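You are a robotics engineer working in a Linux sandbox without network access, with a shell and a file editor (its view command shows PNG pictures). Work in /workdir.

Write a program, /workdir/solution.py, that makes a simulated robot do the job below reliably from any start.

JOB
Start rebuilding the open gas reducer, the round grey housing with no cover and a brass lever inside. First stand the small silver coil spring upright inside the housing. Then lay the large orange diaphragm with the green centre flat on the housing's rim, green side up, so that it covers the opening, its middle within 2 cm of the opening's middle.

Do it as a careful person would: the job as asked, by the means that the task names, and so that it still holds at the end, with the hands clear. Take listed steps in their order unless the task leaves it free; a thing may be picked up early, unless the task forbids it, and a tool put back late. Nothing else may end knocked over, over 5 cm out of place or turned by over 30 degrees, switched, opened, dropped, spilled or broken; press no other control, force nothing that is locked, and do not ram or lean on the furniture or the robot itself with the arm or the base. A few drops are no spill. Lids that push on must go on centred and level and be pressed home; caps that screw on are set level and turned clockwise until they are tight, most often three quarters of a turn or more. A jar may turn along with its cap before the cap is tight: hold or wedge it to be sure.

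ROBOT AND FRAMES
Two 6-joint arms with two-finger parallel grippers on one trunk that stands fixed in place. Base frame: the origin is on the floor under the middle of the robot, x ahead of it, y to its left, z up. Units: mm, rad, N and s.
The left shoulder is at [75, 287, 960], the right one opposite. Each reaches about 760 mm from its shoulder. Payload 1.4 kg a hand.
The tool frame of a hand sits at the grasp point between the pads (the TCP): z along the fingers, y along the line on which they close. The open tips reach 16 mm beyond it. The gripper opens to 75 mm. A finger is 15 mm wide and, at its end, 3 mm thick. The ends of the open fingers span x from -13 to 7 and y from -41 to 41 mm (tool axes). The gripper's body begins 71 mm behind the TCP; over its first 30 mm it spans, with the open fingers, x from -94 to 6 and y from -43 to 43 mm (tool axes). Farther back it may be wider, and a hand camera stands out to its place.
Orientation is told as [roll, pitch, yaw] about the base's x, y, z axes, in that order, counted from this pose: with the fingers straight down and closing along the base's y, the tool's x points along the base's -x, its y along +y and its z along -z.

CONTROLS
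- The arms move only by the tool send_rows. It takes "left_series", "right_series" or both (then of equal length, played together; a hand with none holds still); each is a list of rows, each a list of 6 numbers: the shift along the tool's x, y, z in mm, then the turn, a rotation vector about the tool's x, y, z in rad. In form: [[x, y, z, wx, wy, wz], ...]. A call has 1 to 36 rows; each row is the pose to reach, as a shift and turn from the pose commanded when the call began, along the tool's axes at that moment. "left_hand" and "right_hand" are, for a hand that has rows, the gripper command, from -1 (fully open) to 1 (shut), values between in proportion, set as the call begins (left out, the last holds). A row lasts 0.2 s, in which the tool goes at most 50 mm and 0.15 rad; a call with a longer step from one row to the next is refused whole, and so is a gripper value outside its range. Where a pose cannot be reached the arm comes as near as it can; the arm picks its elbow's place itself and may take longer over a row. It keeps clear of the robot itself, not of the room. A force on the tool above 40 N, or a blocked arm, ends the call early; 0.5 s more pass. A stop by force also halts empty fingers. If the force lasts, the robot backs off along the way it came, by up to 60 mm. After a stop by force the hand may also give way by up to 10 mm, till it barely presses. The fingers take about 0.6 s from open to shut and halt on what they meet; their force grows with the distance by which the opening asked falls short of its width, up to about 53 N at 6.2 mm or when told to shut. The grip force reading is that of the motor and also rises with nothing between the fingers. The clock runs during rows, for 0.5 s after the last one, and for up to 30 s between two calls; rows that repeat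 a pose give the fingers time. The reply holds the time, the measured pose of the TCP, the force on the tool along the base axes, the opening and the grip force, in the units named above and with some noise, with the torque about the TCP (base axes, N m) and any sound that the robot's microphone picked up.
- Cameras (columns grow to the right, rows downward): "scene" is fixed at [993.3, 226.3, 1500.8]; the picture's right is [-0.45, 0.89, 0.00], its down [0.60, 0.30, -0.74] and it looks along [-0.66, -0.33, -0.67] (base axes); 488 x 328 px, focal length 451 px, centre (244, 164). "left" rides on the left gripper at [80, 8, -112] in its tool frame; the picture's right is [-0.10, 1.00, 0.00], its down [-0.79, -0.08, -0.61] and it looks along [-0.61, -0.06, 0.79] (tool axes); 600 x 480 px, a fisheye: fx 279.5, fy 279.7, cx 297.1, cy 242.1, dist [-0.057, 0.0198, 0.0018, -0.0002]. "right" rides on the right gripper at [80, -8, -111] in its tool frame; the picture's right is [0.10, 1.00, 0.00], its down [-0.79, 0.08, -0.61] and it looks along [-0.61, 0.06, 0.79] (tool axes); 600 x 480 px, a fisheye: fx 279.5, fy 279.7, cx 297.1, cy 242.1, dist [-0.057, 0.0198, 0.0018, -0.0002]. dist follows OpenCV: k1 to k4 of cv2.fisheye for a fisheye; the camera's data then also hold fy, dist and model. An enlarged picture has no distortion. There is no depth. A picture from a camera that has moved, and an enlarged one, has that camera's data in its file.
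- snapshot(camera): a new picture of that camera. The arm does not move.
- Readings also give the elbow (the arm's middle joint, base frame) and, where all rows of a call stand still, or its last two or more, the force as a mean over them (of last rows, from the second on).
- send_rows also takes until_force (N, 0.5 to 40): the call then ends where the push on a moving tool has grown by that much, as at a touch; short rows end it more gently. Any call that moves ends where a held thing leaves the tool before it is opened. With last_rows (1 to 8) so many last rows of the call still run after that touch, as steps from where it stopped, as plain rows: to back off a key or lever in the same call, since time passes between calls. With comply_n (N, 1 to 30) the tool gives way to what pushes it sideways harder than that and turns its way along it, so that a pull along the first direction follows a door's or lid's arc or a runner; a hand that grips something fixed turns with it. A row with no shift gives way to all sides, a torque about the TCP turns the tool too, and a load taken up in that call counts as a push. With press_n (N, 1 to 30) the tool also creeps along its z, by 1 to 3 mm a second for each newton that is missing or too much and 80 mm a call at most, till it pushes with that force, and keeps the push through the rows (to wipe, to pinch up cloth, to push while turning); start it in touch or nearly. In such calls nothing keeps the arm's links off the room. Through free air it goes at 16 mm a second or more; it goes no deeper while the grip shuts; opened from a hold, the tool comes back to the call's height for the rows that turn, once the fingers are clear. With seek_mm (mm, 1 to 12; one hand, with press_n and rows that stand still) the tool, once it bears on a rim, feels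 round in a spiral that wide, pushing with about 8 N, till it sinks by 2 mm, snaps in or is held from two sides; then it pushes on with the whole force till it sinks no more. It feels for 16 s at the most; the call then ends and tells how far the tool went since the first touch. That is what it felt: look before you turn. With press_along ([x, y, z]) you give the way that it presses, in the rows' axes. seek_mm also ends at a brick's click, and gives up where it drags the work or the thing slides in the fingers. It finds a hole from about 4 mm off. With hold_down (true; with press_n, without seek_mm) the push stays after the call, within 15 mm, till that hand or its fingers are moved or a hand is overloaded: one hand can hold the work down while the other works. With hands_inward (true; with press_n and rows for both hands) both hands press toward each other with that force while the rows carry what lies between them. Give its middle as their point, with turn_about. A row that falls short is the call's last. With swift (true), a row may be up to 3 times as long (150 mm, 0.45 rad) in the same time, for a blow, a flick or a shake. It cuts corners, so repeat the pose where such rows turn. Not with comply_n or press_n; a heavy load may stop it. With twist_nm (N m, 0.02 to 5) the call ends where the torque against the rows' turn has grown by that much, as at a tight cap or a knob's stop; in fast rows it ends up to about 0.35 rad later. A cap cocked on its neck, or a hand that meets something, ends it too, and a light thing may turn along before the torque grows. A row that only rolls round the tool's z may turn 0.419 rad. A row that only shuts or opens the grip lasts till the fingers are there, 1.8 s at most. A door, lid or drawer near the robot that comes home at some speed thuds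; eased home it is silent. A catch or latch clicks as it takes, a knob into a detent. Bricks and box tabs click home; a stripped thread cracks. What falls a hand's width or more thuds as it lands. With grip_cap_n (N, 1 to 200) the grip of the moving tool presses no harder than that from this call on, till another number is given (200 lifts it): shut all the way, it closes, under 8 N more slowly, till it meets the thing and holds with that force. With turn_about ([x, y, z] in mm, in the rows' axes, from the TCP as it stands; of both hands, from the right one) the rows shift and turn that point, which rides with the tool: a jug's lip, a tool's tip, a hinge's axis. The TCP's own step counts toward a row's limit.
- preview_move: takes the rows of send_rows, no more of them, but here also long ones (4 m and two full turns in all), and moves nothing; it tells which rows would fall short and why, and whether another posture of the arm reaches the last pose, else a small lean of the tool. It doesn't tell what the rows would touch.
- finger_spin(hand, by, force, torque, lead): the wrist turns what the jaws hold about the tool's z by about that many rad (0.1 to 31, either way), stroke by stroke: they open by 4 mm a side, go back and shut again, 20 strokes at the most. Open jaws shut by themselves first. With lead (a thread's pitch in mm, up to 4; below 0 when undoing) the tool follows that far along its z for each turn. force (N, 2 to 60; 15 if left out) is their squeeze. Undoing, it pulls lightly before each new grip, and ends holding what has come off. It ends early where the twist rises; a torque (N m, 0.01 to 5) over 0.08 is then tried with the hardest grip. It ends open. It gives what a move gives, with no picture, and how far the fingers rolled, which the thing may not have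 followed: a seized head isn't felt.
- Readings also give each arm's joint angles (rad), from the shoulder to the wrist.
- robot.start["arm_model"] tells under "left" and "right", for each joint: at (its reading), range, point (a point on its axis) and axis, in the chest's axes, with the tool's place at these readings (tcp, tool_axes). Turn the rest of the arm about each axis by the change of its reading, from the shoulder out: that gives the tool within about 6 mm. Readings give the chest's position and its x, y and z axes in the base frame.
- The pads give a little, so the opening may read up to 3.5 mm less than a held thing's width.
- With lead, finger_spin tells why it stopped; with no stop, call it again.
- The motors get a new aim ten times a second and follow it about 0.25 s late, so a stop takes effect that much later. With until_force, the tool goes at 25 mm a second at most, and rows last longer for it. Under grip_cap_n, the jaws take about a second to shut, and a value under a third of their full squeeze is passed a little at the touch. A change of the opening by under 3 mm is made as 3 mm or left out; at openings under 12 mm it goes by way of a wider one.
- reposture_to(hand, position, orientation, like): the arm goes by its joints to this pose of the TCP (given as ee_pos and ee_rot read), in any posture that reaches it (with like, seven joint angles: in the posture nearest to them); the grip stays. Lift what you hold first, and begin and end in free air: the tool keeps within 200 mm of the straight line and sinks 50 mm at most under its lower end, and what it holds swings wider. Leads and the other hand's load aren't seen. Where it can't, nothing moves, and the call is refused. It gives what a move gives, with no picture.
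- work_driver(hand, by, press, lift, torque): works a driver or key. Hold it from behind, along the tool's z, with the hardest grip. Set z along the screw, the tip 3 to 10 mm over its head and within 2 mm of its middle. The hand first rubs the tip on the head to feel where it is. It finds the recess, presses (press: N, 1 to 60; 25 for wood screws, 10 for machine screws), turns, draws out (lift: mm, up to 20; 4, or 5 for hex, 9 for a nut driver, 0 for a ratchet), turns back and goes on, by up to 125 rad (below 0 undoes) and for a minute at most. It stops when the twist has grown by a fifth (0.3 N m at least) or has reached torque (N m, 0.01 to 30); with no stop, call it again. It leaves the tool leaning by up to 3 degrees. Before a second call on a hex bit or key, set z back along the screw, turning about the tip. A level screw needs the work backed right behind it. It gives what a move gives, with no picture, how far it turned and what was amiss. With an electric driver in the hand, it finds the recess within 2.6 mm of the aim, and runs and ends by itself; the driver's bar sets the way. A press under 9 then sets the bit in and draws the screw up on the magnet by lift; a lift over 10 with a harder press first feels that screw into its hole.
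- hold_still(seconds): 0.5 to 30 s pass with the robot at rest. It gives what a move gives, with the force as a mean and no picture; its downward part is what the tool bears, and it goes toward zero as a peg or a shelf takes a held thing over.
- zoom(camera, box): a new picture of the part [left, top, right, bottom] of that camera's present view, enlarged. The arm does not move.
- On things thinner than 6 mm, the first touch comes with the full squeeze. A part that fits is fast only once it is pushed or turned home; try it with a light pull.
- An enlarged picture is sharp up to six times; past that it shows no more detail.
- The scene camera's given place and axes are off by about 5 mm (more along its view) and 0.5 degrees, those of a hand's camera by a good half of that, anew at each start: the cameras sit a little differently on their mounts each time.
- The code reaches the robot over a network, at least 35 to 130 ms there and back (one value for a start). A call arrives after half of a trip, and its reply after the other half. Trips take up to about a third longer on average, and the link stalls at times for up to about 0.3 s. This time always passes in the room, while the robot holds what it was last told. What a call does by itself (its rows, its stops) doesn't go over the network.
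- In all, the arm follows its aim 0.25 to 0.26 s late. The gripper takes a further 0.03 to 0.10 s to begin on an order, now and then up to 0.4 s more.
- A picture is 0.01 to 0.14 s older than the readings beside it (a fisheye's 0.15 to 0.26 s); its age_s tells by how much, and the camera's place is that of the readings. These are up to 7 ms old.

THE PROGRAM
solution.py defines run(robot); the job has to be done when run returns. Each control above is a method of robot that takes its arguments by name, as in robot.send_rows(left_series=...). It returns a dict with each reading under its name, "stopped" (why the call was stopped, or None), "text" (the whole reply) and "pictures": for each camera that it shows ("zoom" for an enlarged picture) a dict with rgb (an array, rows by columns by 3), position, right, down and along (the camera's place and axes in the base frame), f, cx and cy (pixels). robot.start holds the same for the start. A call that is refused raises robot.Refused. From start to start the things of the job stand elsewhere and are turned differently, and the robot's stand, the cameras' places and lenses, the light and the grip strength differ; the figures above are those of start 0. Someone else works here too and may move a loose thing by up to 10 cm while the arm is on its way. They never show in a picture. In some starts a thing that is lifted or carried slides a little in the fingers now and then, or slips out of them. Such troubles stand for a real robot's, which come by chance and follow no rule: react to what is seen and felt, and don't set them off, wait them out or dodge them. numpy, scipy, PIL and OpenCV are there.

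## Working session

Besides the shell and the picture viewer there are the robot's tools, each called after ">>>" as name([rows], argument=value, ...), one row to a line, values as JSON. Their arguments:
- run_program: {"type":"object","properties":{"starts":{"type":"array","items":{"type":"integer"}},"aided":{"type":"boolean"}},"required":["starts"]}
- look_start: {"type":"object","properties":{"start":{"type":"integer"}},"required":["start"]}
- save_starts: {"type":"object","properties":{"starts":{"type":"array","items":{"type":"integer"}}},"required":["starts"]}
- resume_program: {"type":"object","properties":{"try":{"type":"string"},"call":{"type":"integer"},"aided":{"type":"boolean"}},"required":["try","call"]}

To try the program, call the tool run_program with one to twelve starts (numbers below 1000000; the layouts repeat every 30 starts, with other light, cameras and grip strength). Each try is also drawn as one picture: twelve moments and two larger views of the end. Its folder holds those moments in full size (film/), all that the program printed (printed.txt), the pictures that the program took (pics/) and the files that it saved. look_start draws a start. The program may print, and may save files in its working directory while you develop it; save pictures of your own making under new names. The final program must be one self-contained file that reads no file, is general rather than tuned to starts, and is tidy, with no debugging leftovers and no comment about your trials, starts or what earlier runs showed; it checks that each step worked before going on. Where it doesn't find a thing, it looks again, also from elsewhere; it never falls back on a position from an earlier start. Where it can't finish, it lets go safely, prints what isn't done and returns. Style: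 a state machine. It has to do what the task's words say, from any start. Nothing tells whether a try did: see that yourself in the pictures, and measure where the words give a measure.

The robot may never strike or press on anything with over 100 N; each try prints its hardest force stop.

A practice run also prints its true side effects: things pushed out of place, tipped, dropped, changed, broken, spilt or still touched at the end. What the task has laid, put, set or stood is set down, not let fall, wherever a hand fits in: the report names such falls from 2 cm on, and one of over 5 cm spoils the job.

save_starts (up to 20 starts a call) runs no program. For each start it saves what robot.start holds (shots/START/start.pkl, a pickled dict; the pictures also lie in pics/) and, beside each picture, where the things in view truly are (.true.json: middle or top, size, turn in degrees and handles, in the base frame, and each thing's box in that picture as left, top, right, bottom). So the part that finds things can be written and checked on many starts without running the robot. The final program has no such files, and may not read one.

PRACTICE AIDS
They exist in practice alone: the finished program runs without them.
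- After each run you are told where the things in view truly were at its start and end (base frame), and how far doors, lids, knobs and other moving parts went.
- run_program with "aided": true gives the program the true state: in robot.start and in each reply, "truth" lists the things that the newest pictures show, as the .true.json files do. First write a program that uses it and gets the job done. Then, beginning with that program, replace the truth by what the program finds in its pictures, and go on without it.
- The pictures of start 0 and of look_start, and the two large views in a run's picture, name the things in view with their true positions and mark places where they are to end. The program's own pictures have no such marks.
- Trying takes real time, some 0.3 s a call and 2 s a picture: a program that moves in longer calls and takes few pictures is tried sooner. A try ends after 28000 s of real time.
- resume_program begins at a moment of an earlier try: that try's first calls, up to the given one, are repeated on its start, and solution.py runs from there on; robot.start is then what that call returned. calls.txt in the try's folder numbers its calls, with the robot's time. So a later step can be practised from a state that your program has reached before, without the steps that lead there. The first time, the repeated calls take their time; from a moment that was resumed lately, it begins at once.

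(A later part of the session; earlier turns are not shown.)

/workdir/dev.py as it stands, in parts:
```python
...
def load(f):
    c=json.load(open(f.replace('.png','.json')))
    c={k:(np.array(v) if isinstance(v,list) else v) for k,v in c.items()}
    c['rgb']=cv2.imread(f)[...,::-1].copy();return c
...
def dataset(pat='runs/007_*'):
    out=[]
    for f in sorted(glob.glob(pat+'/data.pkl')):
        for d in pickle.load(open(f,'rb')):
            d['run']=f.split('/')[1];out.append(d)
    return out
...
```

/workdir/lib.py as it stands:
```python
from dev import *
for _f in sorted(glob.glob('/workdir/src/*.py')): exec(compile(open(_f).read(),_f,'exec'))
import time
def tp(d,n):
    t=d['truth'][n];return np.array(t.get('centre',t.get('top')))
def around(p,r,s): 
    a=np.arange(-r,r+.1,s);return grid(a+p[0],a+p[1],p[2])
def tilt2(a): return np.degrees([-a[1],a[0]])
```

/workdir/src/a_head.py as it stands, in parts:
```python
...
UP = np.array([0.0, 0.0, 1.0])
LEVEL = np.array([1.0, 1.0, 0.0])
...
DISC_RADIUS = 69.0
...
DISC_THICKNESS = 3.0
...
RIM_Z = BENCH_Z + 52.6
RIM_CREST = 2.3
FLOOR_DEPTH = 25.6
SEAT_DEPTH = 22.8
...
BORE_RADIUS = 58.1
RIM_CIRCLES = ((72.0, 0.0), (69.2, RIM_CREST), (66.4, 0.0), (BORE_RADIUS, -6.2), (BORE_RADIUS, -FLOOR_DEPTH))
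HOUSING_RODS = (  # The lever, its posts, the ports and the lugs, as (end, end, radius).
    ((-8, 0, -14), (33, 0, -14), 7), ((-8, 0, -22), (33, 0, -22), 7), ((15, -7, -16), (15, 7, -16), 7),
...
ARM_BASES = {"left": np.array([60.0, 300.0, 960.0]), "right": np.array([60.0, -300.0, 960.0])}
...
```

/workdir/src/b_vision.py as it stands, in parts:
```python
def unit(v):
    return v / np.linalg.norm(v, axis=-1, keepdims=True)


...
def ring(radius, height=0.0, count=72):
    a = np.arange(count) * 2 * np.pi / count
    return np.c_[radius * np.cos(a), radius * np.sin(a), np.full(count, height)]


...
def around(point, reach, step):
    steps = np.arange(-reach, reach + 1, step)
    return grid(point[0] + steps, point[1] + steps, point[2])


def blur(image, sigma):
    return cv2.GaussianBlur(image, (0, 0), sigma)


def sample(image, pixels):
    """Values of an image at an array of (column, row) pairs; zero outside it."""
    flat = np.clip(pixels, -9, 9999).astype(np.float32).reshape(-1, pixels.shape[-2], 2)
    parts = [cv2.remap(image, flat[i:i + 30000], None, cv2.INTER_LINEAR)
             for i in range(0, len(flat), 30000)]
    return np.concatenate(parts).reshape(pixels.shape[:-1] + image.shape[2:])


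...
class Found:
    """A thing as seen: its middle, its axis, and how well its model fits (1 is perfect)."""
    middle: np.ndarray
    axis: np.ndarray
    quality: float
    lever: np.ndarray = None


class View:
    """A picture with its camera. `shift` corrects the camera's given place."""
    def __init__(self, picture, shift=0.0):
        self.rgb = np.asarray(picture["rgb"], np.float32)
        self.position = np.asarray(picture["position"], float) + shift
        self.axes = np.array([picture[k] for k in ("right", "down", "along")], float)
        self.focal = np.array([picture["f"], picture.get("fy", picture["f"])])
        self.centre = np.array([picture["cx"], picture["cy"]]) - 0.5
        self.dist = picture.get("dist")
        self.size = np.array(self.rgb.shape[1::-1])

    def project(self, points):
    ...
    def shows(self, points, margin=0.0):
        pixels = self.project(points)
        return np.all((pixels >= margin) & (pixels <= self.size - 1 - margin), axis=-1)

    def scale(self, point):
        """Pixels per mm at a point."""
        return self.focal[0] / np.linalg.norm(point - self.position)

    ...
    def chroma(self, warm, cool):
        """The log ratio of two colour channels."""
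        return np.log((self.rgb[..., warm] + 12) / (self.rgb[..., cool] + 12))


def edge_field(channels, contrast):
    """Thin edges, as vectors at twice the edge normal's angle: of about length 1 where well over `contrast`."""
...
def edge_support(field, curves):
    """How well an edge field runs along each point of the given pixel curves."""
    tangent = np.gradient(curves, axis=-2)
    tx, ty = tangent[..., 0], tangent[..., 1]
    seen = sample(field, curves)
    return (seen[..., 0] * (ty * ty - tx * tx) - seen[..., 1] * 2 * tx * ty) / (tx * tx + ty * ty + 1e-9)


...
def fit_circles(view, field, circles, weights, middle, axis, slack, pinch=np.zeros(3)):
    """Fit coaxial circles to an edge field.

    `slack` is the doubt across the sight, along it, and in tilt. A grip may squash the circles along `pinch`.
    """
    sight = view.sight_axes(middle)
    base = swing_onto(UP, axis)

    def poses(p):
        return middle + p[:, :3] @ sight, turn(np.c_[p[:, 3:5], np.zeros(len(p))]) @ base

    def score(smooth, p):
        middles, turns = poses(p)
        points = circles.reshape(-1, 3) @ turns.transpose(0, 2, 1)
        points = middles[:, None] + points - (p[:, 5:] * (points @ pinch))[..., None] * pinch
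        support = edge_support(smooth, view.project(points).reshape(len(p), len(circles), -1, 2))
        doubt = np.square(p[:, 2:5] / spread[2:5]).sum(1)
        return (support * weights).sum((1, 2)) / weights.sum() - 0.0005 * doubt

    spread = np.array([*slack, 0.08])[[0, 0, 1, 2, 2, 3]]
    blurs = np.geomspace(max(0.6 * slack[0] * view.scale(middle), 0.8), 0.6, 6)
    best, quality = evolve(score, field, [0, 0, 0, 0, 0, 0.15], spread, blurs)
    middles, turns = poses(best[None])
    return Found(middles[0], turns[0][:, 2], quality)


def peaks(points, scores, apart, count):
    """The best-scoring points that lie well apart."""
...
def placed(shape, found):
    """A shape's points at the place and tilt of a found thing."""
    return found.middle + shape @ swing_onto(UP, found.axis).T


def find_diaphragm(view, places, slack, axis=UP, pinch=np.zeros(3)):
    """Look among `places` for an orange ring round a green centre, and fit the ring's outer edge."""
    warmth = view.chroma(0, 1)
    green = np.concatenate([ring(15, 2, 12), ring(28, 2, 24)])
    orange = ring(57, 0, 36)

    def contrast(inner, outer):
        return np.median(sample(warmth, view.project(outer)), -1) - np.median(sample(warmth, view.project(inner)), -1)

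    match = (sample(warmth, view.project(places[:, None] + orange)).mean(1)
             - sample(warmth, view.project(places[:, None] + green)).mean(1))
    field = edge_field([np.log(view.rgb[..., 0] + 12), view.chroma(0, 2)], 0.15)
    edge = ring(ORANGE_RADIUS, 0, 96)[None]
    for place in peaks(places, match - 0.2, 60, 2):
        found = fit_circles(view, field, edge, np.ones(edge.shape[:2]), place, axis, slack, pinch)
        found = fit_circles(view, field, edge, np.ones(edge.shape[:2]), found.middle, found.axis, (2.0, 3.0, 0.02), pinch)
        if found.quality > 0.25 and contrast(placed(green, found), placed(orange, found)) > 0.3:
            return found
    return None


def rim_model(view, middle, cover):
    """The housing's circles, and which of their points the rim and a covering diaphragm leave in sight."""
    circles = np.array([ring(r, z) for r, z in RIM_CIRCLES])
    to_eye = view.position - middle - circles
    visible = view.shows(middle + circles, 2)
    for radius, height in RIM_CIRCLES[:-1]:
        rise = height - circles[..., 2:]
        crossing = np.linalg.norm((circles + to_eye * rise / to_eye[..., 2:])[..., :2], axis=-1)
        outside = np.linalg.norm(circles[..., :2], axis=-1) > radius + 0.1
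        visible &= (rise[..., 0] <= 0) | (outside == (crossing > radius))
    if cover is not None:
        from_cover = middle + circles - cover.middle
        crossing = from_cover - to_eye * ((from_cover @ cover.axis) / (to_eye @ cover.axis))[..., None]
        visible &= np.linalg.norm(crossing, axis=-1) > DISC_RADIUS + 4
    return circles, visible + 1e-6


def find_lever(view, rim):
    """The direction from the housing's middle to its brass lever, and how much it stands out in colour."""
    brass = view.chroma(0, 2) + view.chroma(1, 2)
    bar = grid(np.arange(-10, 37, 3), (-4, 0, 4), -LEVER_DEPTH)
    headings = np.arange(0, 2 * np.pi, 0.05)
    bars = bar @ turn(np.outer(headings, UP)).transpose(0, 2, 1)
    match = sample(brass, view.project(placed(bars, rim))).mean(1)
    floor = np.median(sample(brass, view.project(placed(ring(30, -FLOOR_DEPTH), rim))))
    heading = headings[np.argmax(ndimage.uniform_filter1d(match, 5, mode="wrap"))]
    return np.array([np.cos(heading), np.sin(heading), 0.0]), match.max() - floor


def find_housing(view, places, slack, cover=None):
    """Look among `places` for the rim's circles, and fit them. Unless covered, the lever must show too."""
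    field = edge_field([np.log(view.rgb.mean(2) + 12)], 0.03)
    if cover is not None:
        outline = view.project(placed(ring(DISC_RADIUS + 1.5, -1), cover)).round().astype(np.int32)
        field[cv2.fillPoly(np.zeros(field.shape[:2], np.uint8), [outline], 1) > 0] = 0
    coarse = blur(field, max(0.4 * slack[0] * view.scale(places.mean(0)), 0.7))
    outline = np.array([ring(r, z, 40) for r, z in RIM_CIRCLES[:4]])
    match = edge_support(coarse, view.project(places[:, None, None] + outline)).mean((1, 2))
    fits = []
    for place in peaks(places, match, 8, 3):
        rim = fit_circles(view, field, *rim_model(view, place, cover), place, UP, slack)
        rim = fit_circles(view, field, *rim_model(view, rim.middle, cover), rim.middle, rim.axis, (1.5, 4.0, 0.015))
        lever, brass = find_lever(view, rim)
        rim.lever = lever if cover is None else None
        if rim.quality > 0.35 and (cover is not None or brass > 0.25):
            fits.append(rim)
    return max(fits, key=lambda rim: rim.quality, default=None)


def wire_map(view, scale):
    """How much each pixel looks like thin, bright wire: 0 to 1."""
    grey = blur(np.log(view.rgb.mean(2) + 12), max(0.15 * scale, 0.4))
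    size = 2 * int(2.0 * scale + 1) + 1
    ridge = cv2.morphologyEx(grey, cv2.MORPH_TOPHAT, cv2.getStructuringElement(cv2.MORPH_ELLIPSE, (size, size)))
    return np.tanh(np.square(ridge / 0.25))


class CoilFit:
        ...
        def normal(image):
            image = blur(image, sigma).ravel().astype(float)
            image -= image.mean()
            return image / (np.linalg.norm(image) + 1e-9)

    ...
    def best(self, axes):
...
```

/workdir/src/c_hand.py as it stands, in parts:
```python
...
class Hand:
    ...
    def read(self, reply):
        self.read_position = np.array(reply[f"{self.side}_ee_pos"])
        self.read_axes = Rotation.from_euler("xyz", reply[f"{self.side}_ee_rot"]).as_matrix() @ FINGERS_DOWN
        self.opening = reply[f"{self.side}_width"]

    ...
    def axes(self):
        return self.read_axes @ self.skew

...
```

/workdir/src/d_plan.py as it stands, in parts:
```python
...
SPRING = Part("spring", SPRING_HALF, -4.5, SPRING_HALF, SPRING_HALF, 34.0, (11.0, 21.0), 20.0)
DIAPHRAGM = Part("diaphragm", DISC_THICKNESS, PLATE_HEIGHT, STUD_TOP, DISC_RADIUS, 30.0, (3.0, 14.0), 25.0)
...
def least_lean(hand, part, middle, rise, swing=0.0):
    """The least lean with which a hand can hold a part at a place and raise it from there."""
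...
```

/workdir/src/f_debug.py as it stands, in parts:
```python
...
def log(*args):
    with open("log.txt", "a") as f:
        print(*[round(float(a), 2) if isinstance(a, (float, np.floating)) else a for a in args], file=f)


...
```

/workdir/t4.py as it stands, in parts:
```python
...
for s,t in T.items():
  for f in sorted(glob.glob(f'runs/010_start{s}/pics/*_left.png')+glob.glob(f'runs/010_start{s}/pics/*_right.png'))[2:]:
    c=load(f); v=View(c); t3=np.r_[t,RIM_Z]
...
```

```bash
cd /workdir; head -c 400 shots/0/pics/000_scene.true.json; cat > t6.py <<'E'
from lib import *
class H(Hand):
    def __init__(s,side): s.side=side; s.base=ARM_BASES[side]; s.skew=np.eye(3); s.lift=np.zeros(3)
L,R_=H('left'),H('right')
def truth(k):
    t=json.load(open(f'shots/{k}/pics/000_scene.true.json'))
    while isinstance(t,dict): t=[v for v in t.values() if isinstance(v,list)][0]
    t={x['name']:x for x in t}
    g=lambda n:np.array(t[n].get('centre',t[n].get('middle',t[n].get('top'))),float)
    return g('idle spring'),g('orange diaphragm'),g('open reducer rim')
if __name__=='__main__':
  for k in range(30):
    s,d,h=truth(k)
    d[2]=803
    f=lambda hand,part,p,r:round(np.degrees(least_lean(hand,part,p,r))) if np.isfinite(least_lean(hand,part,p,r)) else 99
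    print(k,s[:2],d[:2],h[:2],'| spring L',f(L,SPRING,s,30),'R',f(R_,SPRING,s,30),'| dia L',f(L,DIAPHRAGM,d,30),'R',f(R_,DIAPHRAGM,d,30),'| hou L',f(L,DIAPHRAGM,h,25),'R',f(R_,DIAPHRAGM,h,25))
E
python3 t6.py
```

```text
{"time_s": 0.0, "things": [{"name": "idle spring", "centre": [479.0, -53.0, 808.0], "size": [17.0, 17.0, 17.0], "yaw": -96.0, "tilt": 0, "foot_top_z": [800.0, 817.0], "box": [234, 223, 243, 235]}, {"name": "reducer two", "top": [494.0, 130.0, 830.0], "size": [99.0, 99.0], "yaw": 89.0}, {"name": "orange diaphragm", "centre": [523.0, -190.0, 808.0], "size": [138.0, 138.0, 17.0], "yaw": -47.0, "tilt"0 [479. -53.] [ 523. -190.] [494. 130.] | spring L 22 R 10 | dia L 99 R 10 | hou L 10 R 38
1 [ 428. -165.] [ 532. -175.] [467. 130.] | spring L 30 R 10 | dia L 99 R 10 | hou L 10 R 34
2 [ 429. -171.] [522. -61.] [506. 214.] | spring L 32 R 10 | dia L 30 R 16 | hou L 10 R 99
3 [ 418. -123.] [ 529. -139.] [452. 242.] | spring L 22 R 10 | dia L 42 R 10 | hou L 10 R 99
4 [ 432. -103.] [ 530. -110.] [531.  70.] | spring L 22 R 10 | dia L 38 R 12 | hou L 20 R 36
5 [ 419. -125.] [538. -77.] [463. 168.] | spring L 24 R 10 | dia L 34 R 16 | hou L 10 R 40
6 [444.  12.] [ 495. -195.] [512. 176.] | spring L 10 R 10 | dia L 46 R 10 | hou L 10 R 99
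7 [ 408. -160.] [ 541. -116.] [471. 151.] | spring L 28 R 10 | dia L 40 R 14 | hou L 10 R 38
8 [469. -53.] [ 454. -173.] [548. 120.] | spring L 20 R 10 | dia L 36 R 10 | hou L 18 R 46
9 [ 369. -132.] [499. -91.] [445. 203.] | spring L 18 R 10 | dia L 30 R 10 | hou L 10 R 42
10 [ 414. -141.] [ 549. -170.] [466.  49.] | spring L 26 R 10 | dia L 99 R 12 | hou L 10 R 22
11 [445. -78.] [ 496. -275.] [467. 111.] | spring L 20 R 10 | dia L 99 R 10 | hou L 10 R 30
12 [ 497. -141.] [ 502. -275.] [533.  74.] | spring L 38 R 10 | dia L 99 R 10 | hou L 20 R 36
13 [ 375. -183.] [392. -78.] [434. 149.] | spring L 28 R 10 | dia L 12 R 10 | hou L 10 R 32
14 [513. -36.] [ 566. -190.] [509. 179.] | spring L 24 R 16 | dia L 99 R 14 | hou L 10 R 99
15 [ 402. -114.] [ 476. -246.] [492. 134.] | spring L 18 R 10 | dia L 99 R 10 | hou L 10 R 38
16 [448. -66.] [ 462. -196.] [476. 145.] | spring L 18 R 10 | dia L 42 R 10 | hou L 10 R 38
17 [370. -40.] [ 400. -158.] [432. 167.] | spring L 10 R 10 | dia L 26 R 10 | hou L 10 R 34
18 [376. -96.] [488. -80.] [460. 130.] | spring L 12 R 10 | dia L 26 R 10 | hou L 10 R 32
19 [448.  30.] [ 413. -157.] [443. 177.] | spring L 10 R 12 | dia L 28 R 10 | hou L 10 R 38
20 [ 388. -118.] [497. -63.] [491. 163.] | spring L 18 R 10 | dia L 26 R 10 | hou L 10 R 42
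21 [420.  10.] [ 443. -108.] [495. 240.] | spring L 10 R 10 | dia L 24 R 10 | hou L 10 R 99
22 [417. -94.] [ 528. -238.] [510.  80.] | spring L 18 R 10 | dia L 99 R 10 | hou L 14 R 34
23 [496.   7.] [ 585. -134.] [552. 130.] | spring L 16 R 18 | dia L 99 R 22 | hou L 18 R 99
24 [ 428. -202.] [ 530. -160.] [466. 120.] | spring L 38 R 10 | dia L 46 R 10 | hou L 10 R 32
25 [ 420. -128.] [ 492. -244.] [513. 198.] | spring L 24 R 10 | dia L 99 R 10 | hou L 10 R 99
26 [ 435. -108.] [ 543. -129.] [483. 126.] | spring L 22 R 10 | dia L 42 R 14 | hou L 10 R 36
27 [ 408. -135.] [ 533. -102.] [442. 102.] | spring L 24 R 10 | dia L 38 R 14 | hou L 10 R 26
28 [487. -97.] [ 547. -255.] [508. 128.] | spring L 28 R 10 | dia L 99 R 10 | hou L 10 R 40
29 [ 554. -132.] [ 540. -290.] [464. 105.] | spring L 46 R 16 | dia L 99 R 10 | hou L 10 R 30
```

```bash
cd /workdir; python3 - <<'E'
p='src/a_head.py'; s=open(p).read()
old=s[s.index('RIM_CIRCLES ='):s.index('HOUSING_RODS')]
s=s.replace(old,'''RIM_CIRCLES = ((72.2, -0.2), (69.2, RIM_CREST), (66.3, -0.2), (BORE_RADIUS, -6.2))
INNER_CIRCLES = ((66.4, -6.4), (BORE_RADIUS, -FLOOR_DEPTH))
OUTER_CIRCLES = ((72.5, -28.3), (72.5, -49.0))
''').replace("FLOOR_DEPTH = 25.6","FLOOR_DEPTH = 25.2")
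open(p,'w').write(s)
p='src/b_vision.py'; s=open(p).read()
s=s.replace('''    lever: np.ndarray = None
''','''    lever: np.ndarray = None
    squash: np.ndarray = None
''')
s=s.replace("return Found(middles[0], turns[0][:, 2], quality)","return Found(middles[0], turns[0][:, 2], quality, squash=best[5] * np.outer(pinch, pinch))")
s=s.replace("- 0.0005 * doubt","- 0.002 * doubt")
old=s[s.index('def rim_model'):s.index('def find_lever')]
s=s.replace(old,'''def rim_model(view, middle, hidden):
    """The housing's circles, and which of their points are in sight: not behind the rim or on `hidden` pixels."""
    circles = np.array([ring(r, z) for r, z in RIM_CIRCLES + INNER_CIRCLES + OUTER_CIRCLES])
    to_eye = view.position - middle - circles
    visible = view.shows(middle + circles, 2) & (sample(hidden, view.project(middle + circles)) == 0)
    visible[-len(OUTER_CIRCLES):] &= (circles * to_eye * LEVEL).sum(-1)[-len(OUTER_CIRCLES):] > 0
    for radius, height in RIM_CIRCLES:
        rise = height - circles[..., 2:]
        crossing = np.linalg.norm((circles + to_eye * rise / to_eye[..., 2:])[..., :2], axis=-1)
        outside = np.linalg.norm(circles[..., :2], axis=-1) > RIM_CIRCLES[1][0] + 1
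        visible &= (rise[..., 0] <= 0.5) | (outside == (crossing > radius))
    return circles, visible / (visible.sum() + 40.0)


''')
s=s.replace("return (support * weights).sum((1, 2)) / weights.sum() -","return (support * weights).sum((1, 2)) -")
s=s.replace("np.ones(edge.shape[:2])","1 / edge.shape[1]")
old=s[s.index('def find_housing'):s.index('def wire_map')]
s=s.replace(old,'''def find_housing(view, places, slack, cover=None):
    """Look among `places` for the housing's circles, and fit them. Unless covered, the lever must show too."""
    hidden = np.zeros(view.rgb.shape[:2], np.uint8)
    if cover is not None:
        outline = np.concatenate([ring(DISC_RADIUS + 2, z) for z in (1, -DISC_THICKNESS - 1)])
        pixels = view.project(placed(outline - outline @ cover.squash, cover))
        cv2.fillConvexPoly(hidden, cv2.convexHull(pixels.round().astype(np.int32)), 1)
    field = edge_field([np.log(view.rgb.mean(2) + 12)], 0.01) * (1 - hidden[..., None])
    coarse = blur(field, max(0.4 * slack[0] * view.scale(places.mean(0)), 0.7))
    outline = np.array([ring(r, z, 40) for r, z in RIM_CIRCLES])
    match = edge_support(coarse, view.project(places[:, None, None] + outline)).mean((1, 2))
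    fits = []
    for place in peaks(places, match, 7, 5):
        rim = fit_circles(view, field, *rim_model(view, place, hidden), place, UP, slack)
        rim = fit_circles(view, field, *rim_model(view, rim.middle, hidden), rim.middle, rim.axis, (1.5, 4.0, 0.02))
        lever, brass = find_lever(view, rim)
        rim.lever = lever if cover is None else None
        if rim.quality > 0.1 and (cover is not None or brass > 0.25):
            fits.append(rim)
    return max(fits, key=lambda rim: rim.quality, default=None)


''')
s=s.replace("view.chroma(0, 2)], 0.15)","view.chroma(0, 2)], 0.05)").replace("found.quality > 0.25 and","found.quality > 0.1 and")
open(p,'w').write(s)
E
cat > t7.py <<'E'
from lib import *
from multiprocessing import Pool
T={13:[434,149],0:[494,130],1:[467,130],2:[506,214],3:[452,242],4:[531,70]}
items=[]
for s,t in T.items():
  for f in sorted(glob.glob(f'runs/010_start{s}/pics/*_left.png')+glob.glob(f'runs/010_start{s}/pics/*_right.png'))[2:]:
    c=load(f); v=View(c); t3=np.r_[t,RIM_Z]
    if items and np.linalg.norm(items[-1][1]['position']-c['position'])<1: continue
    if np.linalg.norm(v.position-t3)<230 and v.shows(t3+ring(70),5).mean()>0.7: items.append((f,c,t3))
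def go(it):
    f,c,t=it; v=View(c); cv2.setNumThreads(1)
    sg=-1 if 'left' in f else 1
    M=np.array([[0.10*sg,1,0],[-0.79,0.08*sg,-0.61],[-0.61,0.06*sg,0.79]])
    R=v.axes.T@M; tcp=v.position-R@[80,-8*sg,-112]
    d1=find_diaphragm(v,(tcp+R@[0,0,15]-[0,0,7])[None],(5,4,0.1),UP,unit(R[:,1]))
    d2=find_diaphragm(v,around(t+[0,0,8],40,5),(5,10,0.1))
    dia=max([d for d in (d1,d2) if d],key=lambda d:d.quality,default=None)
    rng=np.random.default_rng(1); out=f"{f[9:]} lean {np.degrees(np.arccos(-R[2,2])):.0f} dia {dia and (round(dia.quality,2),tilt2(dia.axis),round(float(np.trace(dia.squash)),2))}"
    for k in range(2):
        p=t+rng.normal(0,1,3)*[6,6,3]; t0=time.time()
        r=find_housing(v,np.concatenate([around(p+[0,0,z],30,3) for z in (-6,0,6,12)]),(4,8,0.04),dia)
        out+=f"\n      {r and (r.middle-t,tilt2(r.axis),round(r.quality,2))} {dia and r and dia.middle-r.middle} {time.time()-t0:.1f}s".replace('array','')
    return out.replace('array','')
if __name__=='__main__':
    for o in Pool(2).map(go,items): print(o)
E
OMP_NUM_THREADS=1 OPENBLAS_NUM_THREADS=1 python3 t7.py
```

```text
start13/pics/031_left.png lean 28 dia None
      (([ 1.38, -5.88,  7.32]), ([-3.52, -0.74]), 0.5) None 6.3s
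      (([ 1.38, -5.88,  7.32]), ([-3.52, -0.74]), 0.5) None 6.6s
start13/pics/033_left.png lean 29 dia None
      (([ 0.79, -7.48,  7.35]), ([-3.6 , -0.69]), 0.49) None 6.6s
      (([ 0.79, -7.49,  7.34]), ([-3.6, -0.7]), 0.49) None 6.5s
start13/pics/076_left.png lean 13 dia (0.36, ([-4.13, -0.12]), 0.29)
      (([-1.35, -6.56,  1.88]), ([-3.8 , -0.25]), 0.55) [-18.82 -83.96  25.47] 6.7s
      (([-1.35, -6.56,  1.87]), ([-3.8 , -0.25]), 0.55) [-18.82 -83.96  25.47] 6.4s
start13/pics/081_left.png lean 12 dia (0.3, ([-3.94, -3.92]), 0.0)
      (([-1.46, -5.6 ,  5.46]), ([-8.02, -7.14]), 0.3) [-0.48 -1.99  5.35] 6.4s
      (([-1.39, -5.76,  5.07]), ([-7.95, -7.02]), 0.3) [-0.56 -1.84  5.74] 6.3s
start13/pics/095_left.png lean 12 dia (0.4, ([ 0.48, 10.89]), 0.17)
      (([-1.19, -9.11,  8.32]), ([-1.45, -6.42]), 0.29) [-5.74  9.72 24.96] 6.5s
      (([-1.28, -8.42,  8.02]), ([-2.48, -6.86]), 0.28) [-5.66  9.03 25.26] 6.5s
start0/pics/009_left.png lean 21 dia None
      (([-6.4 ,  2.59,  6.18]), ([0.15, 0.03]), 0.38) None 6.5s
      (([-6.45,  2.59,  6.23]), ([0.17, 0.04]), 0.38) None 6.7s
start0/pics/028_left.png lean 22 dia None
      (([-1.81,  0.64,  3.3 ]), ([ 0.78, -0.2 ]), 0.53) None 6.0s
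      (([-1.82,  0.64,  3.3 ]), ([ 0.79, -0.18]), 0.53) None 6.0s
start0/pics/034_left.png lean 23 dia None
      (([-2.79, -1.65,  3.57]), ([ 0.7 , -0.08]), 0.53) None 6.4s
      (([-2.8 , -1.65,  3.58]), ([ 0.7 , -0.08]), 0.53) None 6.5s
start0/pics/088_right.png lean 44 dia (0.44, ([1.9 , 3.93]), 0.33)
      (([-1.79, -1.62, -0.07]), ([2.4 , 4.35]), 0.54) [12.59 45.22  7.19] 6.5s
      (([-1.79, -1.62, -0.06]), ([2.4 , 4.35]), 0.54) [12.6  45.22  7.19] 6.6s
start0/pics/096_right.png lean 42 dia (0.5, ([3.07, 4.06]), 0.0)
      (([-4.33, -1.85, -1.72]), ([2.15, 4.22]), 0.49) [ 9.79 42.97  4.91] 6.2s
      (([-4.33, -1.85, -1.72]), ([2.15, 4.22]), 0.49) [ 9.79 42.97  4.91] 7.1s
start1/pics/069_left.png lean 12 dia None
      (([-0.83,  4.93, -1.71]), ([2.17, 2.19]), 0.49) None 6.8s
      (([-0.83,  4.94, -1.71]), ([2.17, 2.2 ]), 0.49) None 6.7s
start1/pics/074_left.png lean 12 dia None
      (([-1.06,  4.42, -2.19]), ([2.22, 2.07]), 0.5) None 6.6s
      (([-1.06,  4.42, -2.18]), ([2.22, 2.07]), 0.5) None 7.1s
start1/pics/117_right.png lean 37 dia (0.44, ([ 17.65, -19.56]), 0.0)
      (([-5.15, 22.78, 29.25]), ([ 4.87, -5.63]), 0.43) [ 47.71 -71.28 -19.1 ] 6.5s
      (([-5.15, 22.75, 29.27]), ([ 4.86, -5.64]), 0.43) [ 47.71 -71.25 -19.12] 6.6s
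start1/pics/121_right.png lean 37 dia (0.42, ([ 6.73, -6.44]), 0.28)
      (([-5.28, 29.64, 25.72]), ([ 5.7 , -4.57]), 0.46) [ 0.51 -4.28 15.07] 6.9s
      (([-5.27, 29.63, 25.73]), ([ 5.7 , -4.56]), 0.47) [ 0.51 -4.28 15.07] 6.5s
start1/pics/132_right.png lean 39 dia None
      None None 6.9s
      None None 6.5s
start1/pics/133_right.png lean 39 dia (0.47, ([ 1.44, -1.13]), 0.17)
      (([20.19, 52.56, 10.16]), ([-3.3 ,  0.45]), 0.17) [-23.69 -28.2   72.07] 6.6s
      (([20.2 , 52.56, 10.12]), ([-3.32,  0.47]), 0.17) [-23.71 -28.19  72.11] 6.7s
start2/pics/067_left.png lean 14 dia None
      (([-0.34, -0.01,  2.48]), ([-0.85,  0.69]), 0.49) None 6.9s
      (([-0.34, -0.01,  2.48]), ([-0.85,  0.69]), 0.49) None 7.0s
start2/pics/072_left.png lean 13 dia None
      (([-0.75, -2.72,  2.96]), ([-1.09,  0.64]), 0.48) None 6.3s
      (([-0.75, -2.72,  2.96]), ([-1.09,  0.64]), 0.48) None 6.9s
start3/pics/027_left.png lean 24 dia None
      (([3.38, 5.52, 3.68]), ([ 1.63, -0.52]), 0.49) None 6.7s
      (([3.39, 5.52, 3.68]), ([ 1.63, -0.52]), 0.49) None 7.7s
start3/pics/030_left.png lean 24 dia None
      (([2.9 , 6.49, 3.24]), ([ 1.66, -0.49]), 0.54) None 7.4s
      (([2.9 , 6.49, 3.24]), ([ 1.66, -0.49]), 0.53) None 7.0s
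start3/pics/111_left.png lean 18 dia (0.41, ([ 3.61, -1.85]), 0.27)
      (([8.6 , 4.85, 5.22]), ([ 1.08, -0.4 ]), 0.48) [  8.42 -86.44   7.6 ] 6.8s
      (([8.62, 4.87, 5.18]), ([ 1.08, -0.43]), 0.48) [  8.41 -86.47   7.63] 6.6s
start3/pics/114_left.png lean 19 dia (0.39, ([ 2.35, -3.91]), 0.25)
      (([1.59, 4.65, 2.89]), ([ 1.46, -0.46]), 0.54) [ 5.2   7.   14.78] 6.3s
      (([1.58, 4.64, 2.92]), ([ 1.47, -0.48]), 0.53) [ 5.21  7.01 14.74] 7.0s
start3/pics/125_left.png lean 19 dia (0.42, ([ 2.19, -4.77]), 0.0)
      (([2.05, 3.98, 3.42]), ([ 1.59, -0.77]), 0.46) [10.83 -2.95  2.38] 6.7s
      (([2.04, 3.99, 3.47]), ([ 1.57, -0.75]), 0.46) [10.83 -2.96  2.33] 6.9s
start4/pics/027_left.png lean 21 dia None
      (([-1.23,  7.07,  3.24]), ([0.89, 0.37]), 0.39) None 6.9s
      (([-1.23,  7.07,  3.24]), ([0.89, 0.37]), 0.39) None 6.8s
start4/pics/035_left.png lean 22 dia None
      (([-1.13,  7.  ,  2.64]), ([0.84, 0.48]), 0.39) None 6.0s
      (([-1.13,  7.  ,  2.64]), ([0.84, 0.48]), 0.39) None 6.2s
start4/pics/081_right.png lean 36 dia (0.38, ([-1.72, -4.1 ]), 0.28)
      (([-6.58,  0.29,  4.12]), ([-2.02, -2.55]), 0.36) [  1.83 -88.    22.94] 5.7s
      (([-6.59,  0.27,  4.14]), ([-2.03, -2.56]), 0.36) [  1.84 -87.97  22.92] 6.7s
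start4/pics/085_right.png lean 38 dia (0.41, ([  2.42, -18.35]), 0.0)
      (([0.09, 3.45, 7.35]), ([-1.96, -2.19]), 0.42) [21.39 32.15  1.05] 6.8s
      (([0.11, 3.46, 7.3 ]), ([-1.99, -2.18]), 0.42) [21.37 32.14  1.1 ] 7.4s
start4/pics/099_right.png lean 39 dia (0.48, ([-5.29,  1.04]), 0.0)
      (([10.53, -0.94,  6.65]), ([0.2 , 2.06]), 0.23) [-13.4   -2.66   4.35] 7.2s
      (([8.44, 5.17, 4.95]), ([-1.94, -0.09]), 0.21) [-11.31  -8.77   6.04] 7.2s
```

```bash
cd /workdir; cat > t5.py <<'E'
from lib import *
V=[];P=[]
for d in dataset():
    if d['tag']=='dia':
        v=View(d['cam']); r=find_diaphragm(v,around(tp(d,'orange diaphragm')-[0,0,5],40,5),(5,10,0.1))
        if r: V.append(v);P.append(r)
print(len(V),[round(p.quality,2) for p in P])
rs=np.arange(20,74,.25); zs=np.arange(-6,9,.25); a=np.arange(90)*2*np.pi/90
G=np.stack(np.broadcast_arrays(rs[None,:,None]*np.cos(a),rs[None,:,None]*np.sin(a),zs[:,None,None]),-1)
out=[]
for ch,c in ((lambda v:[np.log(v.rgb[...,0]+12),v.chroma(0,2)],0.05),(lambda v:[np.log(v.rgb[...,0]+12),v.chroma(0,1)],0.03),(lambda v:[np.log(v.rgb[...,k]+12) for k in range(3)],0.03)):
    acc=np.mean([edge_support(blur(edge_field(ch(v),c),.5),v.project(placed(G,p))).mean(-1) for v,p in zip(V,P)],0)
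    m=(acc==ndi.maximum_filter(acc,(9,9)))&(acc>0.15)
    print([(float(rs[j]),float(zs[i]),round(float(acc[i,j]),2)) for i,j in zip(*np.nonzero(m))])
E
python3 t5.py
```

```text
14 [0.48, 0.46, 0.5, 0.51, 0.51, 0.47, 0.46, 0.44, 0.49, 0.48, 0.49, 0.5, 0.51, 0.53]
[(41.0, -3.25, 0.2), (70.0, -2.25, 0.44), (66.0, 0.0, 0.5), (36.0, 1.5, 0.26), (43.75, 2.5, 0.33), (37.25, 3.75, 0.27), (30.25, 4.75, 0.18), (35.5, 5.25, 0.17), (38.75, 6.75, 0.2), (36.25, 8.5, 0.19), (32.75, 8.75, 0.16)]
[(40.75, -3.25, 0.24), (70.0, -2.25, 0.53), (42.25, -1.0, 0.21), (65.75, 0.0, 0.58), (36.0, 1.5, 0.35), (31.75, 2.25, 0.18), (43.75, 2.25, 0.36), (37.25, 3.75, 0.35), (30.25, 4.75, 0.25), (38.75, 6.5, 0.25), (36.25, 8.25, 0.23), (32.75, 8.75, 0.21)]
[(40.75, -3.25, 0.25), (70.0, -2.0, 0.61), (42.25, -1.0, 0.21), (65.75, 0.0, 0.6), (36.0, 1.5, 0.39), (32.0, 2.0, 0.22), (43.75, 2.75, 0.36), (37.25, 3.75, 0.4), (30.25, 4.75, 0.29), (35.25, 5.5, 0.25), (38.75, 6.5, 0.25), (32.5, 8.0, 0.23), (36.0, 8.5, 0.23)]
```

```bash
cd /workdir; for s in 13 0 1 2 3 4; do echo == $s; grep -E "^(plan|held|lean|down|placed|spot|STATE (plan|finish))" runs/010_start$s/log.txt | grep -v STATE | sed 's/array//' | cut -c1-120; done; echo; awk '/STATE set_down spring/{c++} /STATE plan diaphragm/{c=0} c' runs/010_start0/log.txt | cut -c1-130; tail -22 runs/010_start2/log.txt | cut -c1-220
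```

```text
== 13
plan left 26.0 None
lean 26.0 down [ 0.22 -0.51 -2.47] seen [ 0.18 -0.88  0.98]
held (([-1.86,  0.28, -1.01]), 6, np.float64(0.78))
spot cost -3.3
held (([-2.54,  0.22,  0.06]), 3, np.float64(0.62))
spot cost -3.21
held (([-1.38,  0.29, -1.67]), 6, np.float64(0.66))
down [ 2.82 -2.47 -3.14] 16.3
placed <[432.37 108.69 835.84] ax[-0.01 -0.01  1.  ] q0.91> [ 7.18 -3.93 -2.46]
plan left 10.0 None
lean 10.0 down [0.06 0.33 2.69] seen [ 0.36 -0.49 -3.04]
held (([-0.78, -0.33,  3.17]), 1, 0.39)
held (([-0.76, -0.39,  3.58]), 2, 0.41)
held (([ 6.67, -9.18,  4.23]), 13, 0.34)
down [ 0.02 -0.35 -5.43] 6.1
placed <[435.76 147.05 852.22] ax[-0.03 -0.01  1.  ] q0.48> [ 2.66  2.99 -5.68]
== 0
plan left 20.0 None
lean 22.0 down [-0.49  0.18 -0.39] seen [ 0.36  0.04 -0.16]
held (([ 0.95,  0.34, -1.06]), 7, np.float64(0.74))
spot cost -6.15
held (([-5.25, -1.08, 10.65]), 6, np.float64(0.62))
spot cost -7.36
held (([-3.57, -0.91,  7.06]), 4, np.float64(0.58))
down [ 1.51 -0.42 -0.27] 16.3
placed <[531.08 126.35 837.97] ax[ 0.01 -0.    1.  ] q0.94> [ 4.41  0.03 -0.33]
plan right 38.0 None
lean 38.0 down [0.42 0.26 2.46] seen [ 0.23  0.21 -2.18]
held (([-2.49,  0.81,  2.63]), 3, 0.52)
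held (([-3.24,  1.19,  4.52]), 4, 0.46)
held (([ 0.55, -0.2 , -1.74]), 6, 0.48)
down [-5.58 -3.79 17.33] 4.0
placed <[497.02 165.34 872.3 ] ax[ 0.07 -0.    1.  ] q0.55> [-3.92 -6.73 14.4 ]
== 1
plan right 27.19 [450.34   5.28 808.5 ]
lean 10.0 down [-0.19  0.02 -0.41] seen [ 0.33 -0.6   0.1 ]
held (([ 0.87, -1.36, -5.53]), 1, np.float64(0.78))
held (([-0.3 , -0.88, -3.54]), 1, np.float64(0.77))
held (([ 0.32, -1.08, -4.58]), 2, np.float64(0.79))
down [1.11 0.8  1.51] 16.3
placed <[453.57   6.93 811.85] ax[-0.01 -0.    1.  ] q0.96> [3.24 1.65 3.35]
plan left 10.0 None
lean 14.0 down [-0.86  0.13 -0.85] seen [1.48 0.81 0.68]
held (([-4.22, -0.3 ,  3.24]), 9, np.float64(0.67))
spot cost -7.33
held (([-1.92,  0.64, -0.57]), 11, np.float64(0.67))
spot cost -8.38
held (([-0.95,  0.77, -0.7 ]), 10, np.float64(0.61))
down [ 0.43 -0.35 -1.83] 16.3
placed <[495.46 124.26 838.36] ax[-0.01  0.01  1.  ] q0.89> [ 1.75 -1.37  0.06]
plan right 28.0 None
lean 28.0 down [1.35 0.97 1.88] seen [-1.43 -0.92 -2.19]
held (([-1.69,  0.36,  6.07]), 3, 0.51)
held (([-1.82,  0.47,  7.27]), 3, 0.46)
held (([1.84, 0.64, 8.59]), 7, 0.44)
down [-0.19  0.19 -0.24] 6.0
placed None None
== 2
plan right 33.19 [475.94  14.25 808.5 ]
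lean 16.0 down [-0.4  -0.22  0.58] seen [-0.23  0.75 -0.46]
held (([ 0.93, -0.88, -5.03]), 1, np.float64(0.76))
held (([-1.4 , -0.1 , -1.71]), 1, np.float64(0.84))
held (([-1.31, -0.1 , -1.89]), 1, np.float64(0.84))
down [-0.18  0.63 -0.78] 16.4
placed <[477.36  15.24 811.35] ax[-0. -0.  1.] q0.97> [1.42 1.   2.85]
plan left 12.0 None
lean 14.0 down [-1.16 -0.16  0.08] seen [1.01 1.55 1.03]
held (([-16.63,  -0.58,  16.01]), 2, np.float64(0.65))
spot cost -5.17
held None
spot cost -5.29
held None
down [ 2.07 -0.75 -1.3 ] 16.4
placed <[541.25 206.16 837.48] ax[ 0.   -0.01  1.  ] q0.91> [ 3.46 -0.18 -0.82]
plan left 32.0 None
lean 30.0 down [ 0.19 -0.78  1.62] seen [ 0.15  1.18 -2.31]
held (([0.16, 0.01, 1.99]), 0, 0.48)
== 3
plan left 22.0 None
lean 24.0 down [-0.73 -0.33  0.18] seen [ 2.96 -1.22 -2.68]
held (([ 0.07,  0.13, -3.7 ]), 6, np.float64(0.7))
spot cost -8.3
held None
spot cost -8.09
held (([-0.3 , -0.83,  0.24]), 7, np.float64(0.57))
down [ 2.49 -0.53 -0.28] 16.3
placed <[488.91 235.38 838.81] ax[0.02 0.01 1.  ] q0.93> [ 4.05 -1.21  0.51]
plan right 35.19 [496.14   7.59 803.  ]
lean 16.0 down [2.84 0.52 1.53] seen [-2.38 -1.2  -2.08]
held (([-3.  ,  0.73,  7.86]), 3, 0.48)
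held (([-0.52,  1.51,  2.83]), 3, 0.48)
held (([-0.66,  1.56,  3.3 ]), 3, 0.48)
down [2.52 1.97 3.39] 5.8
placed <[496.58  11.69 804.71] ax[ 0. -0.  1.] q0.55> [0.44 4.1  1.71]
plan left 16.0 None
lean 16.0 down [ 0.68 -1.44  1.46] seen [ 0.04  3.14 -2.3 ]
held (([ 0.62, -0.68,  0.23]), 1, 0.45)
held (([ 0.67, -2.14,  9.67]), 4, 0.47)
held (([ 5.01, -2.62,  8.75]), 5, 0.44)
down [ 0.39 -0.27  3.07] 4.0
placed <[466.04 241.73 856.2 ] ax[ 0.01 -0.04  1.  ] q0.53> [ 5.19 -9.92 -1.7 ]
== 4
plan left 20.0 None
lean 22.0 down [-0.67 -0.2   0.58] seen [ 0.49  0.68 -0.61]
held (([ 2.  , -0.1 , -2.23]), 1, np.float64(0.76))
spot cost -4.76
held (([-0.46,  0.06,  2.5 ]), 7, np.float64(0.65))
spot cost -4.93
held (([ 1.79,  0.55, -0.7 ]), 9, np.float64(0.64))
down [ 2.31 -0.78 -0.3 ] 16.2
placed <[513.45  83.68 838.77] ax[ 0.01 -0.    1.  ] q0.88> [ 2.28 -0.79  0.47]
plan right 36.0 None
lean 34.0 down [0.48 0.42 1.41] seen [-0.11 -1.39 -1.81]
held (([-0.06,  0.97,  2.08]), 1, 0.5)
held (([-1.26,  1.47,  6.01]), 2, 0.43)
held (([0.14, 1.08, 1.97]), 1, 0.46)
down [ 1.61  1.07 -9.98] 5.5
placed <[523.19  72.76 848.83] ax[0.14 0.02 0.99] q0.55> [-0.19 -5.78 -9.07]

STATE set_down spring left
rim <[494.61 126.32 852.65] ax[0. 0. 1.] q0.62>
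aligned [494.67 126.32 852.6 ] [ 0.    0.   -2.62] [ 0.83  0.11 -0.33]
held (array([-3.57, -0.91,  7.06]), 4, np.float64(0.58))
   .30 t44.0 l 3 [520.3, 126.6, 884.6] w 16.3 f [0.1, 0.7, -0.4] 
   .31 t45.2 l 3 [520.1, 126.6, 876.2] w 16.3 f [3.8, -1.8, 2.2] 
   .32 t46.4 l 3 [521.6, 126.2, 871.2] w 16.3 f [0.7, 0.3, 0.6] 
   .33 t48.1 l 3 [520.3, 126.5, 861.6] w 16.3 f [-2.3, 0.4, 1.7] 
   .34 t49.1 l 2 [521.4, 126.1, 855.2] w 16.3 f [-1.7, 0.9, 1.4] 
   .35 t50.1 l 2 [520.5, 125.9, 853.0] w 16.3 f [6.1, -2.5, 1.7] 
   .36 t51.1 l 2 [521.5, 126.4, 852.4] w 16.3 f [6.1, -2.7, 5.6] 
   .37 t52.2 l 2 [522.0, 125.5, 851.9] w 16.3 f [-5.3, 1.9, 4.7] 
   .38 t53.5 l 3 [521.7, 126.3, 852.6] w 16.3 f [-4.9, 1.5, 0.5] 
down [ 1.51 -0.42 -0.27] 16.3
   .39 t56.1 l 6 [522.8, 126.0, 853.0] w 28.3 f [2.5, -0.6, 0.2] 
   .40 t58.5 l 9 [522.1, 127.4, 891.7] w 28.3 f [-1.5, 0.4, -2.7] 
placed <[531.08 126.35 837.97] ax[ 0.01 -0.    1.  ] q0.94> [ 4.41  0.03 -0.33]
   .42 t60.1 l 3 [485.2, 141.9, 908.8] w 28.3 f [4.7, -3.2, 1.3] 
   .80 t106.7 l 2 [517.5, -57.9, 838.4] w 28.3 f [2.1, -1.6, 1.1] 
   .81 t107.7 l 2 [517.0, -57.8, 838.7] w 28.3 f [-0.3, 1.2, 0.4] 
   .82 t108.8 l 2 [519.3, -59.5, 846.1] w 28.3 f [-2.7, 2.8, 0.5] 
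   .83 t109.8 l 2 [518.8, -59.0, 843.2] w 28.3 f [1.3, -1.4, 1.0] 
sight <[524.99 -62.71 803.77] ax[0. 0. 1.] q0.53>
aligned [525.   -62.63 803.  ] 0.7 [ 0.    0.   -1.09] [-0.66  0.39  0.  ]
STATE grasp diaphragm left
   .85 t111.3 l 3 [518.7, -57.9, 834.8] w 28.3 f [1.0, -0.5, 0.6] 
   .86 t112.3 l 2 [518.4, -58.1, 828.4] w 28.3 f [-3.6, 3.6, 1.9] 
   .87 t113.3 l 2 [518.8, -58.1, 825.5] w 28.3 f [-1.9, 1.7, 2.9] 
   .88 t114.4 l 2 [518.9, -58.3, 825.1] w 28.3 f [1.1, -0.1, 2.7] 
   .89 t115.4 l 2 [519.3, -57.9, 824.8] w 28.3 f [0.1, -0.6, 3.6] 
   .90 t116.6 l 3 [518.9, -58.5, 824.8] w 28.3 f [-1.5, 1.9, 1.7] 
lean 30.0 down [ 0.19 -0.78  1.62] seen [ 0.15  1.18 -2.31]
   .92 t120.2 l 6 [518.1, -58.4, 827.3] w 4.2 f [2.4, -0.8, 1.1] 
   .93 t122.3 l 7 [516.4, -57.5, 842.4] w 3.8 f [-1.5, 1.3, -1.2] 
held (array([0.16, 0.01, 1.99]), 0, 0.48)
STATE carry diaphragm left
   .95 t125.0 l 19 [510.4, 34.4, 878.4] w 0.3 f [0.1, 0.3, -0.5] stopped in row 10 (left hand): the held thing left the tool; the commanded pose is now the measured one stopped in row 10 (left hand): the held thing left 
STATE finish diaphragm left
end 0.3
   .97 t128.0 l 11 [300.8, 331.0, 1007.1] w 74.5 f [-1.8, -0.8, -4.7] 
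```

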